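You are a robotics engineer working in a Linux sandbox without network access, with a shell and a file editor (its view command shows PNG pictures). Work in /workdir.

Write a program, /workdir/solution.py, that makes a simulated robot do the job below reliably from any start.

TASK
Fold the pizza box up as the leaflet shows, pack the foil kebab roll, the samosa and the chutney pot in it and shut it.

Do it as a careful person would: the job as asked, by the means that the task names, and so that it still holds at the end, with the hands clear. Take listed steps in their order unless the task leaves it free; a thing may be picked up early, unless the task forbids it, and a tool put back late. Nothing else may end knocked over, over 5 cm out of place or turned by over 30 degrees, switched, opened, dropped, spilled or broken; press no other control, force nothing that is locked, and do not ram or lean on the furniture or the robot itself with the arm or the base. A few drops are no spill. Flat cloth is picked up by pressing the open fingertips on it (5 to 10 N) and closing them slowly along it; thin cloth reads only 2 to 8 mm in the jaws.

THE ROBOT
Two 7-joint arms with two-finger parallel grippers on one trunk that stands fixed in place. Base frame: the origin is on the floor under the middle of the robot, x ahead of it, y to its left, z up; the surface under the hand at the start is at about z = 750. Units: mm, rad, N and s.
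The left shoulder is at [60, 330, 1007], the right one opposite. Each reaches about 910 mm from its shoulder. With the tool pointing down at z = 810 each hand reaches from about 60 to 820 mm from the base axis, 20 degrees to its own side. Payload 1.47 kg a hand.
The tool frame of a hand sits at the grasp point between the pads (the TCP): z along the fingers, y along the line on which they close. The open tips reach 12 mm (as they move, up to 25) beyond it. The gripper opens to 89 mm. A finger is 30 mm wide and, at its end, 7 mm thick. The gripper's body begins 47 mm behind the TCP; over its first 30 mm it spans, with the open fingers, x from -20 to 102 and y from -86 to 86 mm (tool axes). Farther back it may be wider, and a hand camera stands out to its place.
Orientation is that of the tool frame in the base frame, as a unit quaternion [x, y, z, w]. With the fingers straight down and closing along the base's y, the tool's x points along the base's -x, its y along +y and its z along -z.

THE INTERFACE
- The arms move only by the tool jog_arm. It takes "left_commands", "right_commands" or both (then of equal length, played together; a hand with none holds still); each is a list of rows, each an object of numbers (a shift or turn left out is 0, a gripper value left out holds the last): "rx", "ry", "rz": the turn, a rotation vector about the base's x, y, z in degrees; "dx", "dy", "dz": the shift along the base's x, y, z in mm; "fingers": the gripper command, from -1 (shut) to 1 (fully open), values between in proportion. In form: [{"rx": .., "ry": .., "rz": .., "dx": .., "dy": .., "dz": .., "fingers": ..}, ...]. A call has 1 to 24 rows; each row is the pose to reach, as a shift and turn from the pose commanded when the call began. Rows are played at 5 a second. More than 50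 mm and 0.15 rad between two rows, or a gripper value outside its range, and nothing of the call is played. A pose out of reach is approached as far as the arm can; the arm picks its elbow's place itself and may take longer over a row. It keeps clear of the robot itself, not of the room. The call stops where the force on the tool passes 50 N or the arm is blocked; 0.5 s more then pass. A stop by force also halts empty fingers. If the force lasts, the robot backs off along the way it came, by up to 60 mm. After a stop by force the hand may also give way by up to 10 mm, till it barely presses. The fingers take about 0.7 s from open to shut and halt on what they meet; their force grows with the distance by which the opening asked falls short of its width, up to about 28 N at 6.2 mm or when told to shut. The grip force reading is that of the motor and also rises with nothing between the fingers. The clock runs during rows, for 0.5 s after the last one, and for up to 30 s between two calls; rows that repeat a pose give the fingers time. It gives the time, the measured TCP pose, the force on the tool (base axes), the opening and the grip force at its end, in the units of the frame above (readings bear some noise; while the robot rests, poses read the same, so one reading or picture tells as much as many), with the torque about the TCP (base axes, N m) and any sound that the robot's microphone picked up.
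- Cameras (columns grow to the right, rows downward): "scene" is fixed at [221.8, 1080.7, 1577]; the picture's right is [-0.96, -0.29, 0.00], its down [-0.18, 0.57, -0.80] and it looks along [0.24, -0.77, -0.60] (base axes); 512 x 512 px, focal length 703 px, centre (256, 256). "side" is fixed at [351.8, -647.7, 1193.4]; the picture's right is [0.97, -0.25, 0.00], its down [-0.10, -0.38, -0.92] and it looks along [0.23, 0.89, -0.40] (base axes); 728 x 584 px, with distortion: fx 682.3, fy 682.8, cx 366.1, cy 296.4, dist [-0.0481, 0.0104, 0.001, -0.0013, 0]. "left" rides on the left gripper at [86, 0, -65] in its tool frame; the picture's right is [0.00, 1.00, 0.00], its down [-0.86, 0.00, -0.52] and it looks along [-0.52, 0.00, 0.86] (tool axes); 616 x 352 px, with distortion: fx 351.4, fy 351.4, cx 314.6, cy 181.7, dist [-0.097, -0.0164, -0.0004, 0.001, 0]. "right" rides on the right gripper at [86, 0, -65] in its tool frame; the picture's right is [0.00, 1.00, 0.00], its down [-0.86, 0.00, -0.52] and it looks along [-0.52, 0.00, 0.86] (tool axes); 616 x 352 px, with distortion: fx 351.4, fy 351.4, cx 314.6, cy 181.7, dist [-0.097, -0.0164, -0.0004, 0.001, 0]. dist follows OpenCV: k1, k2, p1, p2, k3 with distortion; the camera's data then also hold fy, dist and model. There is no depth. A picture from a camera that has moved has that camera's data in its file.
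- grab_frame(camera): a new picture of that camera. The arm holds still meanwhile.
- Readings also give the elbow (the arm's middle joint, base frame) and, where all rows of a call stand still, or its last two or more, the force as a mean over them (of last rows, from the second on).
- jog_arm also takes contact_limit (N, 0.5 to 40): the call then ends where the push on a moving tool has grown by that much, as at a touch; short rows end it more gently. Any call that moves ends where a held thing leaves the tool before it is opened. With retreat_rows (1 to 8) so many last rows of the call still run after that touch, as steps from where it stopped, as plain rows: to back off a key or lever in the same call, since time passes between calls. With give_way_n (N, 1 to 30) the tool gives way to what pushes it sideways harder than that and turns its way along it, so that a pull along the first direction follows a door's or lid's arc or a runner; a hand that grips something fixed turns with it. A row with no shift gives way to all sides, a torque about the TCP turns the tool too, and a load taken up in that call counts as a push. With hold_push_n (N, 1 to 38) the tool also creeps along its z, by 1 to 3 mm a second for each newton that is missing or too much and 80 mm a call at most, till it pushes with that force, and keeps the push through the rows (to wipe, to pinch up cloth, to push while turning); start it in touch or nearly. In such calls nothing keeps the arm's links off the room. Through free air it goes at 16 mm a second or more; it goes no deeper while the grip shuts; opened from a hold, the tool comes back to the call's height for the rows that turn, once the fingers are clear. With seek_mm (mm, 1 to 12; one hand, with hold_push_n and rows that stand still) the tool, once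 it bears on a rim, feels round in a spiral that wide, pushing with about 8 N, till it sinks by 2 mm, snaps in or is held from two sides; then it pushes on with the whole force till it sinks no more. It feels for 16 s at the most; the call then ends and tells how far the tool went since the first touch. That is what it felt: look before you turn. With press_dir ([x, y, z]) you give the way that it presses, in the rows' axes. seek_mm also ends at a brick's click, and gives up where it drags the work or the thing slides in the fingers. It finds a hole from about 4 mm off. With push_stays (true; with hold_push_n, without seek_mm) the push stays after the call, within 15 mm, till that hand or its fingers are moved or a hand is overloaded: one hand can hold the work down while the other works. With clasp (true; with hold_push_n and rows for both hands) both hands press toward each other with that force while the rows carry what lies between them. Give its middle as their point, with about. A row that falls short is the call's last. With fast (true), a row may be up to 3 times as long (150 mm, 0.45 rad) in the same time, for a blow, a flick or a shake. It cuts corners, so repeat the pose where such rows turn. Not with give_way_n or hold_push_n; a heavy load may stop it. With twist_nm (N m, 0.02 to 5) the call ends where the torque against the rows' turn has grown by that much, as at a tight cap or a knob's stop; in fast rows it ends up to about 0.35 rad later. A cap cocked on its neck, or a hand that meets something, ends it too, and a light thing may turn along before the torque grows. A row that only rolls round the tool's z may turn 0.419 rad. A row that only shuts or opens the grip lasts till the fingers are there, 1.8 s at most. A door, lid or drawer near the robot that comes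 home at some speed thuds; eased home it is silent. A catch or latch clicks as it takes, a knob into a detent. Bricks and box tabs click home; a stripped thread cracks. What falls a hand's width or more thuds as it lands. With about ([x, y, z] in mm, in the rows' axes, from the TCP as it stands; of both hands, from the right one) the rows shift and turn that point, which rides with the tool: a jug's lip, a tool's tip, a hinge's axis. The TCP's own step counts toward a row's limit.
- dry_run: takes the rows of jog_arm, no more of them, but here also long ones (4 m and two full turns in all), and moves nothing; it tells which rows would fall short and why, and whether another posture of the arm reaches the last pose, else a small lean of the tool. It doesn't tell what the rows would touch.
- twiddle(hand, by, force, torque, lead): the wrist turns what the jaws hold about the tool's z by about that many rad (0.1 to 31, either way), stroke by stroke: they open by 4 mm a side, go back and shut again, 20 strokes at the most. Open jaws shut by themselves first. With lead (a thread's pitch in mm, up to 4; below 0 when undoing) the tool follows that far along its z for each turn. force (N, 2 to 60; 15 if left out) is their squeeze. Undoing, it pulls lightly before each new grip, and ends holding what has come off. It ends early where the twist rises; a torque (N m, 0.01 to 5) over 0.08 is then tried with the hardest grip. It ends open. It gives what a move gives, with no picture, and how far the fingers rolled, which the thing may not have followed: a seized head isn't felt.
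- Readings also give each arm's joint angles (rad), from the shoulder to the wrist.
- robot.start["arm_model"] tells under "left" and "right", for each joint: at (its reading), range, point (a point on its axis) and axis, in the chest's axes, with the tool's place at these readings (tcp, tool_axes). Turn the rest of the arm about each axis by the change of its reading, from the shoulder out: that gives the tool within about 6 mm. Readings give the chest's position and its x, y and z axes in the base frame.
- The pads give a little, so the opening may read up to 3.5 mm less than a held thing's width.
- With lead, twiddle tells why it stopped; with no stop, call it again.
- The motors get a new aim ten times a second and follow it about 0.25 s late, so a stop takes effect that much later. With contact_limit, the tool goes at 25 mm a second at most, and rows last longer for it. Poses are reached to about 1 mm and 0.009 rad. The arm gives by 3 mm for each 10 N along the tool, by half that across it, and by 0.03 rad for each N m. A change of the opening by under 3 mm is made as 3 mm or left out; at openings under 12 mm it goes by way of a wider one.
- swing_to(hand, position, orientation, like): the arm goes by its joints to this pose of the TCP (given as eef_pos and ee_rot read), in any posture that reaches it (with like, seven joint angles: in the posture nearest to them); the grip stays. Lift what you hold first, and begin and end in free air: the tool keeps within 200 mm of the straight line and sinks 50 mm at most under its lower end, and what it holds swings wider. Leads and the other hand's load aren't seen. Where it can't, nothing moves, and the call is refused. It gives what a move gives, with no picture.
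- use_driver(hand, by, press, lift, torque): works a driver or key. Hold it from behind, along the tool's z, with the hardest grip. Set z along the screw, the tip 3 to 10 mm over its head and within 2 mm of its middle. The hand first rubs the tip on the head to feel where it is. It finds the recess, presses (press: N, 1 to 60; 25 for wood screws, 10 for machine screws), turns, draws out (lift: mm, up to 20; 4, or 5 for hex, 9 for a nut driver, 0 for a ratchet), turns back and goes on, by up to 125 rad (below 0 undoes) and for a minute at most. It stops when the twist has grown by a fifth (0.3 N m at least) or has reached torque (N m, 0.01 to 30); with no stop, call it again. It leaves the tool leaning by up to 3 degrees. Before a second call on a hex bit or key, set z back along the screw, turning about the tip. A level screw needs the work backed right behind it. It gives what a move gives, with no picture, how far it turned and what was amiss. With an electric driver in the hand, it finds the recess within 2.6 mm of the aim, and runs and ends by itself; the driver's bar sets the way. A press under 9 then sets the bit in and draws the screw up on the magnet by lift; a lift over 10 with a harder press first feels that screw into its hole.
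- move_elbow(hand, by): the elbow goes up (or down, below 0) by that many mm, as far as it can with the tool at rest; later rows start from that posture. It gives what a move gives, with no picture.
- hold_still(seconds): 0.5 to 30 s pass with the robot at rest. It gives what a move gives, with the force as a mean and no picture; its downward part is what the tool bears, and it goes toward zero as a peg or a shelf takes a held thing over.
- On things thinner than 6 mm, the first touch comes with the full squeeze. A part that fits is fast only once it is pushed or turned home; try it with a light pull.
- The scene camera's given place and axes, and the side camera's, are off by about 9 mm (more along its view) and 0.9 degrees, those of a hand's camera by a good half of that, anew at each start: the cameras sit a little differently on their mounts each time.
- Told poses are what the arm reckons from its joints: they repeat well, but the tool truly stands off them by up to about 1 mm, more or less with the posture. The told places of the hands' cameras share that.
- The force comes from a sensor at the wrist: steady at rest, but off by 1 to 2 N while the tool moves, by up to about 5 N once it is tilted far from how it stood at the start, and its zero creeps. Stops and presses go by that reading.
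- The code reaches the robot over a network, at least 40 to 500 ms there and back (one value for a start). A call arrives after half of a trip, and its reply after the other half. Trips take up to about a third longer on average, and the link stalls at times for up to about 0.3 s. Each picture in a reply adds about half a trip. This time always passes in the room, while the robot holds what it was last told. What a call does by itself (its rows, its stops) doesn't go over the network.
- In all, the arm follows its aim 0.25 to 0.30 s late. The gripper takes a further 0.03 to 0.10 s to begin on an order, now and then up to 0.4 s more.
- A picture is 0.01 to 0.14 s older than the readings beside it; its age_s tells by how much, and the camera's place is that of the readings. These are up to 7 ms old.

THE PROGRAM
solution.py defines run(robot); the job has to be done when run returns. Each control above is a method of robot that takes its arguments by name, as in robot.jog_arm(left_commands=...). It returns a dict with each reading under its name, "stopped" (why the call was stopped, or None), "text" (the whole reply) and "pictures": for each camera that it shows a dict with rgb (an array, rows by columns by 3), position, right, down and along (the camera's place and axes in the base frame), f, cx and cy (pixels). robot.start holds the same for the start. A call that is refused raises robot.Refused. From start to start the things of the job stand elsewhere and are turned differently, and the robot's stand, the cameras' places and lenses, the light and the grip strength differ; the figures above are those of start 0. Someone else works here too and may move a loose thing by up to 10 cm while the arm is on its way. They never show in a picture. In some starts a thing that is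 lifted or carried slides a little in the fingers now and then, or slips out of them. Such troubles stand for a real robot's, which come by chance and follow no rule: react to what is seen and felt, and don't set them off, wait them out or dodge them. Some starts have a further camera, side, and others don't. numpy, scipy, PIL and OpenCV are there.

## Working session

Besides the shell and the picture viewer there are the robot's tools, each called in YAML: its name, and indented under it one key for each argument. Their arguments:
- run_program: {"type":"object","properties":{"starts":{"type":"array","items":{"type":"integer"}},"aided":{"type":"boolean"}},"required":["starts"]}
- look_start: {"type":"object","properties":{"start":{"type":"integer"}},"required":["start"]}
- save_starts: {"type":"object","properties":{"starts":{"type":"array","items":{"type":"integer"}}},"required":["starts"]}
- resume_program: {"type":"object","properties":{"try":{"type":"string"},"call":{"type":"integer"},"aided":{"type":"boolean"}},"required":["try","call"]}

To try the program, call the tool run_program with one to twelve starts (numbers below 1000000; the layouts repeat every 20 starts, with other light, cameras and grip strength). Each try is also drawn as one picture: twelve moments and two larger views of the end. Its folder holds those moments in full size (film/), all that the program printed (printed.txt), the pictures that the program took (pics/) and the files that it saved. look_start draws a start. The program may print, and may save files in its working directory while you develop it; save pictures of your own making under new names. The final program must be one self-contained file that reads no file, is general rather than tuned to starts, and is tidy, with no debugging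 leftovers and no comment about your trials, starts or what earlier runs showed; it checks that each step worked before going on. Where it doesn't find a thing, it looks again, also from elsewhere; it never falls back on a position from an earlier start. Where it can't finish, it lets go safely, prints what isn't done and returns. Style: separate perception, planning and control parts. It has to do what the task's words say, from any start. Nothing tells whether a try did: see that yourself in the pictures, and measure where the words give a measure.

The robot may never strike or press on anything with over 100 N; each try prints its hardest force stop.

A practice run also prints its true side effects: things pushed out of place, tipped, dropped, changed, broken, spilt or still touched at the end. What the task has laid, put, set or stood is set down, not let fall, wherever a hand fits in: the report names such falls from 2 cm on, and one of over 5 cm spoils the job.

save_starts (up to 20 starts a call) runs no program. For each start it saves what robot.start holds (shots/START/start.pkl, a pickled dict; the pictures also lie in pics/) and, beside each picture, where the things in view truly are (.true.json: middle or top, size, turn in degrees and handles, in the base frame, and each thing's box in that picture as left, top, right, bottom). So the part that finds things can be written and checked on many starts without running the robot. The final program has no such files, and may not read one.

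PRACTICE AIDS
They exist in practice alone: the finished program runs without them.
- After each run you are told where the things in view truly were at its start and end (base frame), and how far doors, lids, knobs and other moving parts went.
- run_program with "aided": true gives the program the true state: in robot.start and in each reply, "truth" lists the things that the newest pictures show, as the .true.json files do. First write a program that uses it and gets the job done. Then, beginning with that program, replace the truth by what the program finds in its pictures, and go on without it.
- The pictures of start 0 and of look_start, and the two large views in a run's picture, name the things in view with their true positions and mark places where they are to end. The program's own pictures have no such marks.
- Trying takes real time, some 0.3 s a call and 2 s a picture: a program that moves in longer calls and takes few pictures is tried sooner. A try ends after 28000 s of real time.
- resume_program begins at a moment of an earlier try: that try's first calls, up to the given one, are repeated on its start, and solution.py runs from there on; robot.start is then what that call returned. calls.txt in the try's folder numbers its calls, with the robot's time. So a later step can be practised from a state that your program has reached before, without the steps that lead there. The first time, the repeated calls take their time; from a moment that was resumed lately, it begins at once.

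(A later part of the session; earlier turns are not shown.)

```bash
cd /workdir && cat src/50_control.py src/52_watch.py src/55_skills.py
```

```text
# ======================================================================================
# Control
# ======================================================================================

class Rig:
    """The two arms: their readings, their commanded poses and the plain moves."""

    MOST_ROWS, MOST_TURN = 24, 0.13
    CLEAR = TABLE + 190
    PARKING = {"left": vec(330, 330, 1080), "right": vec(330, -270, 1080)}

    def __init__(self, robot):
        self.robot = robot
        self.reading = robot.start
        self.arms = {hand: Arm(hand, robot.start) for hand in HANDS}
        self.aim = {hand: self.pose(hand) for hand in HANDS}
        self.pressing = {}
        self.clicks = 0
        self.laden = False

    def pose(self, hand):
        return vec(*self.reading[f"{hand}_eef_pos"]), Rotation.from_quat(self.reading[f"{hand}_ee_rot"]).as_matrix()

    def force(self, hand):
        return vec(*self.reading[f"{hand}_ft_force"])

    def gap(self, hand):
        return self.reading[f"{hand}_finger_gap"]

    def squeeze(self, hand):
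        return self.reading[f"{hand}_gripper_force"]

    def joints(self, hand):
        return vec(*self.reading[f"{hand}_joint angles"])

    def outward(self, hand):
        """The level way from the shoulder. As the joints give, a push down skids this way, and the reverse."""
        return unit((self.aim[hand][0] - self.arms[hand].shoulder) * [1, 1, 0])

    def call(self, control, **arguments):
        try:
            return getattr(self.robot, control)(**arguments)
        except self.robot.Refused as refusal:
            raise Setback(f"{control} was refused: {refusal}") from None

    def act(self, control, **arguments):
        self.reading = self.call(control, **arguments)
        self.clicks += self.reading["text"].count("click")

    def wait(self, seconds):
        self.act("hold_still", seconds=seconds)

    def picture(self, hand):
        return self.call("grab_frame", camera=hand)["pictures"][hand]

    def play(self, rows, gap=None, **options):
        """Play {hand: [pose, ...]}, one pose a row."""
        done, total = 0, len(next(iter(rows.values())))
        while done < total:
            part = {hand: poses[done:done + self.MOST_ROWS] for hand, poses in rows.items()}
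            commands = {f"{hand}_commands": [self.row(hand, pose, gap) for pose in poses]
                        for hand, poses in part.items()}
            self.act("jog_arm", **commands, **options)
            stopped, short = self.reading["stopped"], "out of reach" in self.reading["text"]
            for hand, poses in part.items():
                self.aim[hand] = self.pose(hand) if stopped or short else poses[-1]
                if short and norm(self.pose(hand)[0] - poses[-1][0]) > 10:
                    raise Setback(f"the {hand} hand fell short of its aim")
            if not stopped:
                done += self.MOST_ROWS
            elif "left the tool" in stopped and not self.laden:
                hand, poses = next(iter(part.items()))
                done += int(np.argmin([norm(pose[0] - self.aim[hand][0]) for pose in poses]))
            else:
                self.pressing.clear()
                self.aim = {hand: self.pose(hand) for hand in HANDS}
                raise (Slip if "left the tool" in stopped else Setback)(stopped)

    def row(self, hand, pose, gap):
        position, axes = self.aim[hand]
        values = np.r_[pose[0] - position, np.degrees(turn_between(axes, pose[1]))]
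        row = dict(zip(("dx", "dy", "dz", "rx", "ry", "rz"), map(float, values)))
        if gap is not None:
            row["fingers"] = float(np.clip(2 * gap / OPEN - 1, -1, 1))
        return row

    def move_both(self, paths, step=40, gap=None, **options):
        """Go straight from pose to pose along {hand: [pose, ...]}, at most step mm a row."""
        rows = {hand: [] for hand in paths}
        last = {hand: self.aim[hand] for hand in paths}
        for stage in zip(*paths.values()):
            legs = {hand: (pose[0] - last[hand][0], turn_between(last[hand][1], pose[1]))
                    for hand, pose in zip(paths, stage)}
            count = int(max(max(norm(shift) / step, norm(spin) / self.MOST_TURN) for shift, spin in legs.values())) + 1
            for hand, (shift, spin) in legs.items():
                position, axes = last[hand]
                rows[hand] += [(position + shift * k, Rotation.from_rotvec(spin * k).as_matrix() @ axes)
                               for k in np.arange(1, count + 1) / count]
                last[hand] = rows[hand][-1]
        self.play(rows, gap, **options)

    def move(self, hand, *poses, step=40, gap=None, **options):
        self.move_both({hand: poses}, step, gap, **options)

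    def lower(self, hand, pose):
        """Come down on a pose ever more slowly, and stop at any touch over the last stretch."""
        position, axes = pose
        top, near, close = ((position + UP * min(self.aim[hand][0][2] - position[2], height), axes)
                            for height in (np.inf, 90, 32))
        self.move(hand, top, near)
        self.move(hand, close, step=15, contact_limit=7)
        self.move(hand, pose, step=2.5, contact_limit=6)

    def shift(self, hand, by, step=40, gap=None):
        position, axes = self.aim[hand]
        self.move(hand, (position + by, axes), step=step, gap=gap)

    def set_gap(self, hand, gap):
        self.play({hand: [self.aim[hand]]}, gap)

    def grip_card(self, hand):
        self.set_gap(hand, 0)
        if not 1.2 < self.gap(hand) < 6:
            raise Setback("the card is not in the fingers")

    def let_go(self, hand):
        """Unless the jaws are shut on nothing, open them until they are well clear of what they hold."""
        touching = self.gap(hand) > 1.2
        while touching and self.gap(hand) < OPEN - 4:
            before, touching = self.gap(hand), self.squeeze(hand) > 1
            self.set_gap(hand, before + 14)
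            touching = touching and self.gap(hand) > before + 5

    def rise(self, hand, height, gap=None):
        if self.aim[hand][0][2] < height - 1:
            self.shift(hand, UP * (height - self.aim[hand][0][2]), gap=gap)

    def swing(self, hand, pose):
        """Go by the joints to a pose, arriving in a posture with room to work."""
        joints = self.arms[hand].posture(*pose)
        if joints is None:
            raise Setback(f"the {hand} hand cannot reach {pose[0].round()}")
        self.act("swing_to", hand=hand, position=pose[0].tolist(), like=joints.tolist(),
                 orientation=Rotation.from_matrix(pose[1]).as_quat().tolist())
        self.aim[hand] = self.pose(hand)
        if self.reading["stopped"]:
            raise Setback(self.reading["stopped"])

    def park(self, hand):
        if norm(self.aim[hand][0] - self.PARKING[hand]) > 20:
            self.rise(hand, self.CLEAR)
            self.swing(hand, (self.PARKING[hand], pointing_down(90 * SIDE[hand])))

    def bring(self, poses):
        """Bring the given hands to their poses in free air, and park a hand that has none."""
        for hand in HANDS:
            self.rise(hand, self.CLEAR)
        if max(map(self.gap, HANDS)) > 1:
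            self.play({hand: [self.aim[hand]] for hand in HANDS}, 0)
        for hand in HANDS:
            if hand not in poses or len(poses) > 1:
                self.park(hand)
        for hand, pose in poses.items():
            self.swing(hand, pose)

    def pin(self, hand, force, brace):
        """Press down with the fingertips and keep pressing while the other hand works."""
        push, outward = brace - UP, self.outward(hand)
        aside = np.cross(UP, outward) * SIDE[hand]
        # The arm is softer along its reach than across it: the way to press is not that of the push.
        way = unit(-UP + outward * (0.72 * push @ outward - 0.45) + aside * (1.6 * push @ aside - 0.08))
        try:
            self.play({hand: [self.aim[hand]] * 10}, hold_push_n=float(min(38, force * push @ way)),
                      push_stays=True, press_dir=way.tolist())
        except Setback as setback:
            if "blocked" not in str(setback) or force < 30:
                raise
            return self.pin(hand, 0.88 * force, brace)      # stretched far out, the arm gives too much
        self.pressing[hand] = way

    def unpin(self, hand):
        way = self.pressing.pop(hand, None)
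        if way is not None:
            position, axes = self.aim[hand]
            self.move(hand, (position - way * 34, axes), (position - way * 34 + UP * 14, axes), step=7.5)
            self.aim[hand] = self.pose(hand)



class Watch:
    """What is known of the box, the foods and the table, and the looks that keep it up to date."""

    # For the left and the right hand: the TCP's x, y and z, the heading and the lean.
    LOOKOUTS = (((310, 230, 1120, 160, 0), (310, -190, 1120, -160, 0)),
                ((640, 200, 1090, 0, -25), (640, -110, 1090, 0, -25)),
                ((520, 330, 1090, 90, 0), (520, -230, 1090, -90, 0)))
    FOOD_AREA = (300, -420), (900, 520)
    SURE, LIKE = 0.62, 0.3     # the least share of outline on edges, and the least score of a food

    def __init__(self, rig):
        self.rig = rig
        self.cameras = {}
        self.box = Box()
        self.loose = []         # the creases whose angles are read from the pictures
        self.foods = {}
        self.table = None

    def shot(self, hand, picture=None):
        other = OTHER[hand]
        arm = self.rig.arms[other].spheres(self.rig.joints(other))
        return hand, picture or self.rig.picture(hand), self.rig.gap(hand), arm

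    def view(self, hand, picture, gap, other_arm):
        return View(picture, self.cameras[hand], gap, other_arm)

    def views(self, *hands):
        return [self.view(*self.shot(hand)) for hand in hands]

    def look_round(self):
        shots = []
        for hand in HANDS:
            self.rig.rise(hand, self.rig.CLEAR)
        self.rig.play({hand: [self.rig.aim[hand]] for hand in HANDS}, 0)
        for pair in self.LOOKOUTS:
            for hand, (*position, heading, lean) in zip(HANDS, pair):
                self.rig.swing(hand, (vec(*position), pointing_down(heading, lean)))
            shots += [self.shot(hand) for hand in HANDS]
        return shots

    def survey(self):
        """Find the flat blank, trim the cameras on it, and chart the foods and the table."""
        shots = [self.shot(hand) for hand in HANDS] + self.look_round()
        self.cameras = {hand: Camera(white_of([shot[1] for shot in shots if shot[0] == hand])) for hand in HANDS}
        views = [self.view(*shot) for shot in shots]
        self.box, sureness = fit_box(views, search_box(views, Box()), calibrate=True, spans=(16, 12, 8, 5, 3, 3))
        if sureness < 0.75:
            raise Setback("the blank was not found")
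        self.chart(views)

    def chart(self, views):
        found = [find_food(kind, views, *self.FOOD_AREA, 2.5) for kind in KINDS]
        self.foods.update({food.kind.name: food for food in found if food.score > self.LIKE})
        self.table = Table(views, self.box, [food for food in self.foods.values() if not food.lies_in(self.box)])

    def find_again(self):
        """Look from all round for the box and the foods."""
        views = [self.view(*shot) for shot in self.look_round()]
        self.follow(views, doubt=self.loose)
        self.chart(views)

    def follow(self, views, doubt=()):
        """Fit the box to new views, reading afresh the creases in doubt; gives how far it has moved."""
        box, sureness = fit_box(views, self.box, self.loose)
        if sureness < self.SURE:
            other = fit_box(views, search_box(views, self.box), self.loose)
            box, sureness = max((box, sureness), other, key=lambda fit: sum(view.match(fit[0]) for view in views))
        if doubt:
            for name in doubt:
                box = box.folded({name: read_fold(views, box, name)})
            box, sureness = fit_box(views, box, self.loose)
        if sureness < self.SURE - 0.15:
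            raise Setback("the box was not made out")
        moved, self.box = box.apart(self.box), box
        return moved

    def expect(self, folds):
        self.box = self.box.folded(folds)
        self.loose += [name for name in folds if name not in self.loose]

    def lock(self, folds):
        self.box = self.box.folded(folds)
        self.loose = [name for name in self.loose if name not in folds]

    def spot_food(self, kind, views, near, radius):
        """The food, if the views show it within the radius of a point."""
        food = find_food(kind, views, near[:2] - radius, near[:2] + radius, 1.5, self.table)
        if food.score < self.LIKE:
            return None
        self.foods[kind.name] = food
        return food


class Finger:
    """A shut hand at work on the box, in a frame with x along its heading and z up from the table."""

    def __init__(self, rig, box, origin):
        self.rig, self.box, self.spot, self.hand = rig, box, origin, origin.hand
        self.origin, self.tool = origin.pose(box)
        self.frame = turn(UP, box.yaw + origin.heading)
        self.zero = np.zeros(3)

    @property
    def tip(self):
        return (self.rig.pose(self.hand)[0] - self.origin) @ self.frame

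    @property
    def aim(self):
        return (self.rig.aim[self.hand][0] - self.origin) @ self.frame

    @property
    def force(self):
        return (self.rig.force(self.hand) - self.zero) @ self.frame

    def pose_at(self, point):
        return self.origin + self.frame @ point, self.tool

    def go(self, *points, step=40):
        self.rig.move(self.hand, *map(self.pose_at, points), step=step)

    def lower(self, point):
        """Come down on a point from above, and take the force there for zero."""
        self.rig.lower(self.hand, self.pose_at(point))
        self.zero = self.rig.force(self.hand)

    def loading(self, force, angle):
        """The shift that brings the push on the end of a flap at this angle to the given force."""
        along = vec(cos(angle), 0, sin(angle))
        return -along * (force - self.force @ along) / 2.2 + Y * self.force[1] / 3

    def prise(self, end, radius, angles):
        """Lift a flat flap by friction on its end, so that it stays up a little, and get under it.

        Gives where the flap's end and the table were felt, less where they were expected.
        """
        self.go((end + 6, 0, -1), step=2)
        for _ in range(3):
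            if self.force[2] > 2 or self.tip[2] < -1:
                break
            self.go(self.aim - 1.5 * UP)
        floor = self.tip[2] if self.force[2] > 2 else 0.7      # beyond the table's edge, none is felt
        light = self.aim + UP * (floor - self.tip[2] + max(0, self.force[2]) / 3.3 + 0.4)
        self.go(light, (end - 3, 0, light[2]), step=2)
        for _ in range(4):
            if self.force[0] > 14:
                break
            shift = self.loading(18, 0)
            sink = 0.33 * (self.frame @ shift) @ self.rig.outward(self.hand)
            self.go(self.aim + shift + UP * (sink + (self.force[2] - 2) / 3), step=3)
        felt = self.tip[0]
        if abs(felt - end) > 7:
            raise Setback("the flap's end was not where it was seen")

        def push(angle):
            """The higher the flap's end, the less of a push it takes, and the sooner it snaps through."""
            return np.interp(angle, (12, 37), (22, 12))

        def arc_to(angle, force):
            now = np.degrees(np.arcsin(np.clip((self.tip[2] - floor) / radius, 0, 1)))
            unweight = UP * max(0, self.force[2]) / 3 * (now < 2)
            arc = radius * vec(cos(angle) - cos(now), 0, sin(angle) - sin(now))
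            return self.aim + arc + self.loading(force, now) + unweight

        self.go(arc_to(5, push(5)), step=3.5)
        for _ in range(5):
            if not 4 < self.force[0] < push(5) - 1:
                break
            self.go(self.aim + 1.5 * self.loading(push(5) + 1, 5), step=2)
        for angle in angles:
            self.go(arc_to(angle, push(angle)), step=3.5)
            if self.force[0] < 4 and angle < 25:
                raise Setback("the finger slipped off the flap's end")
            if self.force[0] < push(angle) / 2 and angle >= 25:
                break
        self.go(arc_to(17, 4), step=5)
        self.go((felt + 5, 0, self.tip[2]), (felt + 5, 0, floor + 1.5), (felt - 4, 0, floor + 1.5), step=6)
        return vec(felt - end, 0, floor)

    def reach_under(self, end):
        """Get under the end of a flap that has been lifted before."""
        self.go((end + 6, 0, 1.5), (end - 4, 0, 1.5), step=4)
        return np.zeros(3)

    def push_up(self, crease, length):
        """From under a flap's end, push it most of the way up; gives the force that this takes."""
        self.go(*(crease + vec(length * cos(a) + 1.5 * sin(a) - 4, 0, length * (sin(a) - sin(14)) + 1.5)
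                  for a in (30, 45, 60)), step=5)
        return self.force[0]

    def push_over(self, crease, length, over, lean):
        """With the hand leaning back, fold a flap on to an angle, dwell there and ease it back."""
        hinge, radius = crease + UP * CARD / 2, length - 7
        self.origin, self.tool = replace(self.spot, lean=lean).pose(self.box)

        def behind(angle):
            return hinge + turn(-Y, angle) @ vec(radius, 0, -CARD / 2)

        if over < 110:
            self.go(behind(over) - 3 * UP, step=9)
            self.go(behind(75) - 3 * UP, behind(45), behind(45) + 10 * X, step=7)
            return
        self.go(behind(90) - 3 * UP, *map(behind, (105, 120, 135)), step=9)
        for _ in range(14):
            arm = self.tip - hinge
            angle = bearing(arm[0], arm[2]) + 1.4
            if norm(self.force) > 24 or angle > over - 1:
                break
            along, _, onward = turn(-Y, angle).T
            outward = np.clip(self.force @ along / 3 + (radius - np.hypot(arm[0], arm[2])) / 2, -2, 2)
            ahead = np.clip(1.1 * (over - angle), 2, 5.5)
            self.go(self.aim + onward * ahead + along * outward + Y * self.force[1] / 3, step=3)
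        self.rig.wait(2.5)
        self.go(*map(behind, (135, 120, 105)), step=8)
        self.go(behind(90), behind(75), step=2.5)
        self.go(crease + vec(18, 0, length + 15))

    def stand_front_up(self, crease):
        """From under the inner wall's end, raise the front wall and tip the inner wall over it."""
        radius = FRONT_LENGTH - 6
        for angle in (16, 24, 33, 43, 55, 68, 82):
            if angle > 16:
                wanted = np.interp(angle, (20, 45, 70), (4.5, 3.5, 3))
                radius += np.clip(0.6 * (self.force[0] - wanted), -2, 3) * cos(angle)
            self.go(crease + vec(radius * cos(angle), 0, radius * sin(angle) - 13), step=6)
        self.go(*(crease + vec(-2 - 42 * sin(a), 0, 56 + 42 * cos(a)) for a in (30, 45, 60, 75)), step=6)
        if self.force[2] < 1.5:
            raise Setback("the front wall did not come up with the finger")


class WallRoller:
    """The right hand rolling the inner wall over the ears and working its tabs into their slots."""

    HAND = "right"

    def __init__(self, rig, box, zero):
        self.rig, self.box, self.zero = rig, box, zero

    def jaws(self, outer, inner, height, step=5, higher=0.0):
        """Put the fingertips' faces at two values of the box's y, at wish the inner one higher."""
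        gap = np.hypot(inner - outer, higher)
        axes = turn(self.box.axes[:, 0], bearing(inner - outer, higher)) @ pointing_down(self.box.yaw)
        middle = self.box.at((0, (outer + inner) / 2, height + higher / 2))
        self.rig.move(self.HAND, (tcp_for(middle, axes, gap), axes), step=step, gap=gap)

    def relax(self, down):
        """Give way to the forces on the shut jaws, but for a push down."""
        position, axes = self.rig.aim[self.HAND]
        give = (self.rig.force(self.HAND) - self.zero - down * UP) / (4, 4, 3)
        self.rig.play({self.HAND: [(position + give, axes)]}, 0)

    def rock(self, angles, finger, down):
        """Tilt the shut jaws, angle by angle, about the tip of the outer (-1) or inner (1) finger."""
        for angle in angles:
            position, axes = self.rig.aim[self.HAND]
            pivot = position + 25 * axes[:, 2] + finger * self.box.axes[:, 1] * self.rig.gap(self.HAND) / 2
            tilt = turn(self.box.axes[:, 0], angle)
            self.rig.play({self.HAND: [(pivot + tilt @ (position - pivot), tilt @ axes)]}, 0)
            self.relax(down)

    def roll_to(self, angle, outer):
        inner = -90 + 38 * sin(angle) - 1.5 * cos(angle)
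        self.jaws(outer, inner, 56 + 38 * cos(angle) + 1.5 * sin(angle) - (6.4 if angle > 110 else 0))

    def straddle(self):
        """With one finger on the inner wall, open the other behind the front wall."""
        self.jaws(-56.5, -56.5, 68, 40)
        self.jaws(-80, -56.5, 68, 40)
        self.jaws(-104, -54, 66, 40)
        self.roll_to(90, -104)
        self.roll_to(105, -102)

    def catch(self):
        """Straddle a wall that has been rolled before and has sprung back, and push it upright."""
        self.jaws(-146, -66, HOVER - 50, 40)
        self.jaws(-146, -66, 36, 12)
        self.jaws(-99, -25, 36)
        if norm(self.rig.force(self.HAND) - self.zero) > 9:
            raise Setback("the front wall would not come upright")
        self.jaws(-99, -27, 42, higher=24)
        self.jaws(-99, -54, 46, higher=17)
        self.jaws(-99, -54, 44)

    def roll(self):
        """Close the jaws on both walls, bearing the inner one down."""
        for angle, outer in ((120, -99), (135, -98.5), (150, -98), (165, -98), (175, -98)):
            self.roll_to(angle, outer)
        self.rig.set_gap(self.HAND, 0)
        if not 5 < self.rig.gap(self.HAND) < 27:
            raise Setback("the inner wall did not roll over")

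    def latch(self):
        """Rock the tabs over the base and back until both have clicked home."""
        clicks = self.rig.clicks
        for _ in range(3):
            self.relax(2)
        for _ in range(3):
            self.rock((4, 4, 4, -4, -4, -4), -1, 2)
            self.rig.wait(2)
            self.rock((-4, -4, -4, 4, 4, 4), 1, 6)
            if self.rig.clicks >= clicks + 2:
                break

    def press_home(self):
        """Let go and press the wall's top down with a finger; gives the height at which it ends."""
        self.rig.set_gap(self.HAND, 25)
        self.rig.shift(self.HAND, 50 * UP)
        self.rig.set_gap(self.HAND, 0)
        finger = Finger(self.rig, self.box, Spot(self.HAND, (0, -90, 0), 0))
        finger.lower((0, 0, 62))
        for _ in range(8):
            finger.go(finger.aim - 3.5 * UP)
            if finger.force[2] > 29:
                break
        height = finger.tip[2]
        finger.go((0, 0, 70), step=10)
        return height


class FoodHandler:
    """One hand taking a food up with a light squeeze, carrying it and setting it down."""

    FIRM, EMPTY = 1.3, 0.4      # the squeezes above which a hold is firm, and under which there is none

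    def __init__(self, rig, hand, kind):
        self.rig, self.hand, self.kind = rig, hand, kind
        self.holds = list(kind.holds)

    def tighten(self):
        """Close the jaws until the hold is firm, but no farther than the food bears."""
        while self.holds and self.rig.squeeze(self.hand) < self.FIRM:
            self.rig.set_gap(self.hand, self.holds.pop(0))
        if self.rig.squeeze(self.hand) < self.EMPTY:
            self.rig.laden = False
            raise Setback(f"the {self.kind.name} is not in the fingers")

    def pick(self, take):
        rig, hand, wide = self.rig, self.hand, self.kind.wide
        rig.move(hand, take.pose(wide, back=55), gap=wide)
        rig.move(hand, take.pose(wide, back=5), step=6, contact_limit=4)
        rig.move(hand, take.pose(self.kind.grip), gap=self.kind.grip + 10)
        rig.set_gap(hand, self.holds.pop(0))
        self.tighten()
        rig.laden = True
        self.carry(take, 12, back=3, step=6)

    def carry(self, grip, lift, back=0.0, **options):
        """Move with the food, taking a firmer hold wherever it shifts in the fingers."""
        for _ in range(5):
            try:
                self.rig.move(self.hand, grip.pose(self.kind.grip, lift, back), **options)
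                return self.tighten()
            except Slip:
                self.rig.wait(0.5)
                self.tighten()
        raise Setback(f"the {self.kind.name} keeps slipping")

    def carry_along(self, grips, height):
        """Carry the food over the places of these grips."""
        for grip in grips:
            back = 0 if grip is grips[-1] else 15
            self.carry(grip, height + back * grip.axes[2, 2], back, step=25)

    def set_down(self, put):
        """Lower the food until it bears, let go and draw the hand out."""
        rig, hand = self.rig, self.hand
        self.carry(put, 16, step=12, contact_limit=4)
        zero = rig.force(hand)
        rig.laden = False
        for lift in np.arange(13.5, -2, -2.5):
            rig.move(hand, put.pose(self.kind.grip, lift))
            if (rig.force(hand) - zero)[2] > 1.8:
                break
        rig.set_gap(hand, self.kind.width + 12)
        rig.move(hand, put.pose(self.kind.grip, lift, back=40), step=12)
        rig.move(hand, put.pose(self.kind.grip, FOOD_HOVER - 55, back=55))
```

```bash
cd /workdir && cat src/60_job.py; cat e1.py
```

```text
# ======================================================================================
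# The job
# ======================================================================================

class Job:
    """The leaflet's steps, the packing and the shutting. A step that fails is tried anew."""

    TRIES = 4

    def __init__(self, robot):
        self.rig = Rig(robot)
        self.watch = Watch(self.rig)

    @property
    def box(self):
        return self.watch.box

    @property
    def planner(self):
        return Planner(self.rig.arms, self.watch.table)

    def steps(self):
        return [("find the blank and the foods", self.watch.survey),
                ("fold one side up", self.fold_first_side),
                ("fold the other side up", self.fold_second_side),
                *((f"fold the {end} ears in", partial(self.fold_ears, end)) for end in END_PINS),
                ("stand the front wall up and roll it over", self.roll_front),
                *((f"fold the lid's {fold.name} up", partial(self.fold_flap, fold, LID_WORK)) for fold in LID_FLAPS),
                ("raise the lid", self.raise_lid),
                *((f"pack the {kind.name}", partial(self.pack, KINDS[:i + 1])) for i, kind in enumerate(KINDS)),
                ("shut the lid", self.shut_lid)]

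    def carry_out(self):
        steps = self.steps()
        while steps and self.attempt(*steps[0]):
            steps.pop(0)
        self.withdraw()
        print("Not done: " + "; ".join(title for title, _ in steps) if steps else "The box is packed and shut.")

    def attempt(self, title, step):
        for count in range(self.TRIES):
            try:
                if count and self.watch.table:
                    self.withdraw()
                    self.watch.find_again()
                step()
                return True
            except Setback as setback:
                print(f"Setback in the step '{title}': {setback}")
        return False

    def withdraw(self):
        """Let go of whatever is held or pressed, and take both hands clear."""
        self.rig.laden = False
        for hand in sorted(HANDS, key=self.rig.pressing.__contains__):
            for action in (self.rig.unpin, self.rig.let_go, partial(self.rig.rise, height=self.rig.CLEAR)):
                with suppress(Setback):
                    action(hand)
        for hand in (*HANDS, "left"):
            with suppress(Setback):
                self.rig.park(hand)

    def take_by_wall(self, side, goal=None):
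        """Grip a side wall, which sets it upright; at wish, slide the box by it to a goal."""
        rig, low, high = self.rig, wall_spot(side), wall_spot(side, HOVER)
        rig.bring({low.hand: high.pose(self.box)})
        self.watch.follow(self.watch.views(low.hand))
        rig.set_gap(low.hand, 36)
        rig.lower(low.hand, low.pose(self.box))
        rig.grip_card(low.hand)
        if goal:
            rig.move(low.hand, *map(low.pose, self.planner.route(self.box, goal)), step=15)
            self.watch.box = replace(goal, folds=self.box.folds)
        self.watch.box = self.box.folded({f"{side} side": 90})
        rig.set_gap(low.hand, 30)
        rig.move(low.hand, high.pose(self.box))
        rig.set_gap(low.hand, 0)
        self.watch.follow(self.watch.views(low.hand))

    def standing_sides(self):
        return [side for side in HANDS if self.box.fold(f"{side} side") > 79]

    def settle_box(self, work):
        """Slide the box to where the hands can do this work."""
        for _ in range(3):
            goal = self.planner.place(self.box, work)
            if goal is self.box:
                return
            self.take_by_wall(max(HANDS, key=lambda side: min(60, self.box.fold(f"{side} side"))), goal)
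            if self.box.apart(goal) < 12:
                return
        raise Setback("the box would not go to its place")

    def pin_down(self, pin, force, lookout, brace=(0, 0, 0)):
        """Pin the card with one hand, and take a look at it with the other."""
        rig = self.rig
        rig.bring({spot.hand: spot.at_height(HOVER).pose(self.box) for spot in (lookout, pin)})
        if self.watch.follow(self.watch.views(lookout.hand)) > 40:
            raise Setback("the box has been moved")
        rig.lower(pin.hand, pin.at_height(CARD + 3).pose(self.box))
        rig.pin(pin.hand, force, self.box.axes @ brace)
        if self.watch.follow(self.watch.views(lookout.hand)) > 15:
            raise Setback("the box has been moved")

    def fold_first_side(self):
        if not self.standing_sides():
            self.fold_flap(self.planner.side_in_place(self.box, HANDS))

    def fold_second_side(self):
        for side in HANDS:
            fold = side_fold(side, side)
            self.fold_flap(fold, TRAY_WORK + fold.pairs())

    def fold_flap(self, fold, work=None):
        """Fold a flap, unless it stands already; at wish, slide the box to the place for some work first."""
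        if self.box.fold(fold.name) > fold.rest - 14:
            return
        if work:
            self.settle_box(work)
        length = fold.panel.length
        lookout = fold.spot(length + 6, HOVER)
        self.pin_down(fold.pin, 37, lookout, fold.brace * fold.panel.outward)
        finger = Finger(self.rig, self.box, fold.spot(0))
        finger.lower((length + 6, 0, 6))
        ears = [name for name, panel in PANELS.items() if panel.parent == fold.name]
        self.watch.expect({fold.name: self.box.fold(fold.name)})
        flat = self.box.fold(fold.name) < 12
        crease = finger.prise(length, length, (11, 22, 33)) if flat else finger.reach_under(length)
        if finger.push_up(crease, length) < 1.5 and flat:
            raise Setback(f"the {fold.name} did not come up with the finger")
        finger.push_over(crease, length, fold.over, fold.lean)
        self.watch.expect({fold.name: fold.rest, **dict.fromkeys(ears, -35)})
        self.rig.shift(finger.hand, 40 * UP)
        self.rig.move(finger.hand, lookout.pose(self.box))
        self.rig.unpin(fold.pin.hand)
        self.watch.follow(self.watch.views(finger.hand), doubt=[fold.name, *ears])
        if self.box.fold(fold.name) < fold.rest - 14:
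            raise Setback(f"the {fold.name} did not stay up")

    def fold_ears(self, end):
        rig, pin = self.rig, END_PINS[end]
        sides = [side for side in ("right", "left") if self.box.fold(f"{side} {end} ear") < 70]
        if not sides:
            return
        self.settle_box(TRAY_WORK)
        lookouts = [ear_spot(side, end, 0).at_height(HOVER) for side in sides]
        self.pin_down(pin, 16, lookouts[0])
        for side, lookout in zip(sides, lookouts):
            name, hand = f"{side} {end} ear", lookout.hand
            if lookout is not lookouts[0]:
                rig.move(hand, lookout.pose(self.box))
                self.watch.follow(self.watch.views(hand))

            def poses(*angles, clear=0):
                return [ear_spot(side, end, angle, clear).pose(self.box) for angle in angles]

            first = min(self.box.fold(name), 0) - 18
            rig.lower(hand, *poses(first, clear=8))
            rig.move(hand, *poses(*np.linspace(first, 158, 15)), step=14)
            jammed = norm(rig.force(hand)) > 9
            rig.wait(2.5)
            rig.move(hand, *poses(140, 120, 105), step=8)
            rig.move(hand, *poses(90, 72), step=3)
            rig.rise(hand, TABLE + 110)
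            rig.move(hand, lookout.pose(self.box))
            self.watch.expect({name: 86})
            moved = self.watch.follow(self.watch.views(hand), doubt=[name])
            if jammed or moved > 14 or self.box.fold(name) < 70:
                self.watch.expect({name: 0})
                raise Setback(f"the {name} did not go in")
        rig.unpin(pin.hand)

    def roll_front(self):
        rig = self.rig
        self.settle_box(TRAY_WORK)
        for side in HANDS:
            self.take_by_wall(side)
        self.watch.expect({name: self.box.fold(name) for name in FRONT_PANELS})
        roller = self.straddle_front()
        roller.roll()
        roller.latch()
        height = roller.press_home()
        rig.move(roller.HAND, FRONT.spot(40, HOVER).pose(self.box))
        rig.unpin(FRONT.pin.hand)
        self.watch.expect(dict.fromkeys(FRONT_PANELS, 90))
        self.watch.follow(self.watch.views(roller.HAND), doubt=["front wall", "wall top"])
        if self.box.fold("front wall") < 80 or not 50 < height < 60:
            raise Setback("the inner wall's tabs did not take")
        tray = [name for name in PANELS if name.endswith(("side", "ear", *FRONT_PANELS))]
        self.watch.lock({name: 86 if "back ear" in name else 90 for name in tray})

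    def straddle_front(self):
        """Stand the front wall up from however it lies, and get the jaws round it and the inner wall."""
        rig, curl = self.rig, sum(map(self.box.fold, FRONT_PANELS))
        if curl > 125:
            self.pin_down(FAR_PIN, 25, FRONT.spot(FRONT_LENGTH + 6))
            roller = WallRoller(rig, self.box, rig.force(WallRoller.HAND))
            roller.catch()
            return roller
        self.pin_down(FRONT.pin, 35, FRONT.spot(FRONT_LENGTH + 6), FRONT.brace * FRONT.panel.outward)
        finger = Finger(rig, self.box, FRONT.spot(0))
        finger.lower((FRONT_LENGTH + 6, 0, 6))
        crease = finger.prise(FRONT_LENGTH, 57.5, (10, 20, 30, 37, 43)) if curl < 10 else finger.reach_under(FRONT_LENGTH)
        finger.stand_front_up(crease)
        x, y, _ = self.box.at(-Y * (crease[0] + 0.8))
        roller = WallRoller(rig, replace(self.box, x=x, y=y), finger.zero)
        roller.straddle()
        return roller

    def raise_lid(self):
        """Break the back wall's crease in by swinging the lid up by a wing."""
        rig, hand = self.rig, wing_spot(0).hand
        if self.box.fold("back wall") > 15:
            return
        self.settle_box(LID_WORK)
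        self.pin_down(LID_PIN, 20, wing_spot(0, 16, 55))

        def poses(*angles, out=0, off=0):
            return [wing_spot(angle, out, off).pose(self.box) for angle in angles]

        rig.move(hand, *poses(0, out=16, off=55), gap=55)
        rig.move(hand, *poses(0, out=16), step=15, contact_limit=7)
        rig.move(hand, *poses(0), step=4, gap=20)
        rig.grip_card(hand)
        self.watch.expect({"back wall": 26, "lid": -1})
        rig.move(hand, *poses(*np.linspace(4, 76, 17)), step=14)
        rig.wait(2.5)
        rig.move(hand, *poses(*range(70, 29, -5)), step=12)
        rig.set_gap(hand, 14)
        rig.move(hand, *poses(30, out=16), step=4, gap=55)
        rig.move(hand, *poses(30, out=16, off=55), step=15)
        rig.unpin(LID_PIN.hand)
        rig.rise(hand, TABLE + 280, gap=0)
        self.watch.follow(self.watch.views(hand), doubt=["back wall"])
        if self.box.fold("back wall") < 15:
            raise Setback("the lid did not stay up")

    def pack(self, kinds):
        """Put those of the foods into the box that are not in it yet, and see that they all lie there."""
        watch = self.watch
        for kind in kinds:
            if kind.name not in watch.foods:
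                raise Setback(f"the {kind.name} was not found")
            if not watch.foods[kind.name].lies_in(self.box):
                if len(kinds) == 1:
                    self.settle_box(CLASP_WORK)
                self.transfer(kind)
        lookout = Spot("left", (0, 15, HOVER), -90)
        self.rig.bring({lookout.hand: lookout.pose(self.box)})
        views = watch.views(lookout.hand)
        watch.follow(views)
        for kind in kinds:
            food = watch.spot_food(kind, views, self.box.origin, 75)
            if food is None or not food.lies_in(self.box):
                raise Setback(f"the {kind.name} does not lie in the box")

    def transfer(self, kind):
        """Carry a food into the box; if anything is in the way, put it back."""
        take, put = self.close_in(kind)
        way, height = self.planner.carriage(take, put, self.box)
        handler = FoodHandler(self.rig, take.hand, kind)
        try:
            handler.pick(take)
            handler.carry_along(way, height)
            if self.watch.follow(self.watch.views(OTHER[take.hand])) > 12:
                raise Setback("the box has been moved")
            handler.set_down(put)
        except Setback:
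            if self.rig.laden:
                self.rig.rise(take.hand, put.pose(kind.grip, height)[0][2])
                handler.carry_along([take], height)
                handler.set_down(take)
            raise

    def close_in(self, kind):
        """Bring an open hand over a food, looking from afar and then from near, and plan its transfer."""
        rig, watch = self.rig, self.watch
        others = [food for food in watch.foods.values() if food.kind is not kind]
        gap = kind.wide
        take, put = self.planner.transfer(watch.foods[kind.name], self.box, others)
        low = False
        for _ in range(8):
            if low:
                rig.move(take.hand, take.pose(gap, back=55), gap=gap)
            else:
                rig.bring({take.hand: take.pose(gap, lift=FOOD_HOVER - 55, back=55)})
            food = watch.spot_food(kind, watch.views(take.hand), take.point, 25 if low else 125)
            if food is None and not low:
                break
            if food is None:
                low = False
                continue
            before = take
            take, put = self.planner.transfer(food, self.box, others, like=take)
            steady = take.hand == before.hand and norm(turn_between(take.axes, before.axes)) < 0.3
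            if low and steady and norm(take.point - before.point) < 8:
                return take, put
            low = steady and norm(take.point - before.point) < 40
        raise Setback(f"the {kind.name} was lost from sight")

    def shut_lid(self):
        rig = self.rig
        if self.box.fold("lid") < 60:
            self.settle_box(CLASP_WORK)
            self.swing_lid_over()
        lookout = Spot("left", (0, -45, HOVER + 40), 0)
        rig.bring({lookout.hand: lookout.pose(self.box)})
        self.watch.follow(self.watch.views(lookout.hand), doubt=["lid"])
        if self.box.fold("lid") < 60:
            raise Setback("the lid sprang open")
        finger = Finger(rig, self.box, lookout.at_height(0))
        finger.go((0, 0, 130))
        finger.zero = rig.force(finger.hand)
        for height in (110, 95, 85, 75, 68, 62, 58, 55, 53, 51):
            finger.go((0, 0, height), step=6)
            if finger.force[2] > 10:
                break
        rig.wait(2.5)
        finger.go((0, 0, 65), step=3)
        rig.move(finger.hand, Spot("left", (110, 0, HOVER), 0).pose(self.box))
        self.watch.expect({"lid": 90})
        self.watch.follow(self.watch.views(finger.hand), doubt=["lid"])
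        if self.box.fold("lid") < 86:
            raise Setback("the lid does not stay shut")

    def swing_lid_over(self):
        """Clasp the wings upright between two fingers and carry the lid over until they are inside."""
        rig, watch = self.rig, self.watch

        def paths(*places):
            return {hand: [clasp_spot(hand, *place).pose(self.box) for place in places] for hand in HANDS}

        def beside(half_width, lift=0.0):
            return self.box.fold("back wall"), self.box.fold("lid"), 140, half_width, lift

        # The right hand comes in from the front, under the left arm.
        rig.bring({"left": clasp_spot("left", *beside(128, 70)).pose(self.box),
                   "right": clasp_spot("right", *CLASP_END, 70, 110).pose(self.box)})
        rig.move_both(paths(beside(128, 70)), 22)
        if watch.follow(watch.views(*HANDS)) > 40:
            raise Setback("the box has been moved")
        rig.move_both(paths(beside(128, 60), beside(128)), 15, contact_limit=7)
        zero = {hand: rig.force(hand) for hand in HANDS}
        rig.move_both(paths(beside(100)), 8)
        rig.move_both(paths(beside(85.5)), 4)
        for stretch in SHUTTING:
            if any((rig.force(hand) - zero[hand]) @ self.box.axes[:, 0] * SIDE[hand] < 1 for hand in HANDS):
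                watch.expect({fold.name: fold.rest for fold in LID_FLAPS})
                raise Setback("a wing slipped from the fingers")
            watch.lock({"left wing": 90, "right wing": 90, "flap": 100})
            rig.move_both(paths(*stretch), 10)
            watch.expect({"back wall": min(stretch[-1][0] - 5, 88), "lid": stretch[-1][1]})
            watch.follow(watch.views(*HANDS))
        rig.move_both(paths((*CLASP_END, 96)), 3)
        rig.move_both(paths((*CLASP_END, 105, 40)))


def run(robot):
    Job(robot).carry_out()
def experiment(job):
    rig=job.rig
    for kind in KINDS:
        food=job.watch.foods[kind.name]; hand='left' if food.centre[1]>0 else 'right'
        box=Box(*food.centre[:2],0); spot=Spot(hand,(0,0,0),0,0)
        rig.bring({hand:spot.at_height(120).pose(box)}); rig.picture(hand)
        f=Finger(rig,box,spot); f.lower((0,0,36)); t0=DEV['truth'][kind.name]['centre']
        for _ in range(10):
            f.go(f.aim-1.5*UP)
            if f.force[2]>OPT['n']: break
        print(kind.name,f.tip,f.force)
        for k in range(3):
            f.go(f.aim+vec(-12,0,0),step=4); t=DEV['truth'][kind.name]; print('  ',f.tip,f.force,np.subtract(t['centre'],t0),t['yaw'],t['tilt'])
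        f.go(f.aim+60*UP,step=10); rig.picture(hand);  t=DEV['truth'][kind.name]; print('  end',np.subtract(t['centre'],t0),t['yaw'],t['tilt'])
```

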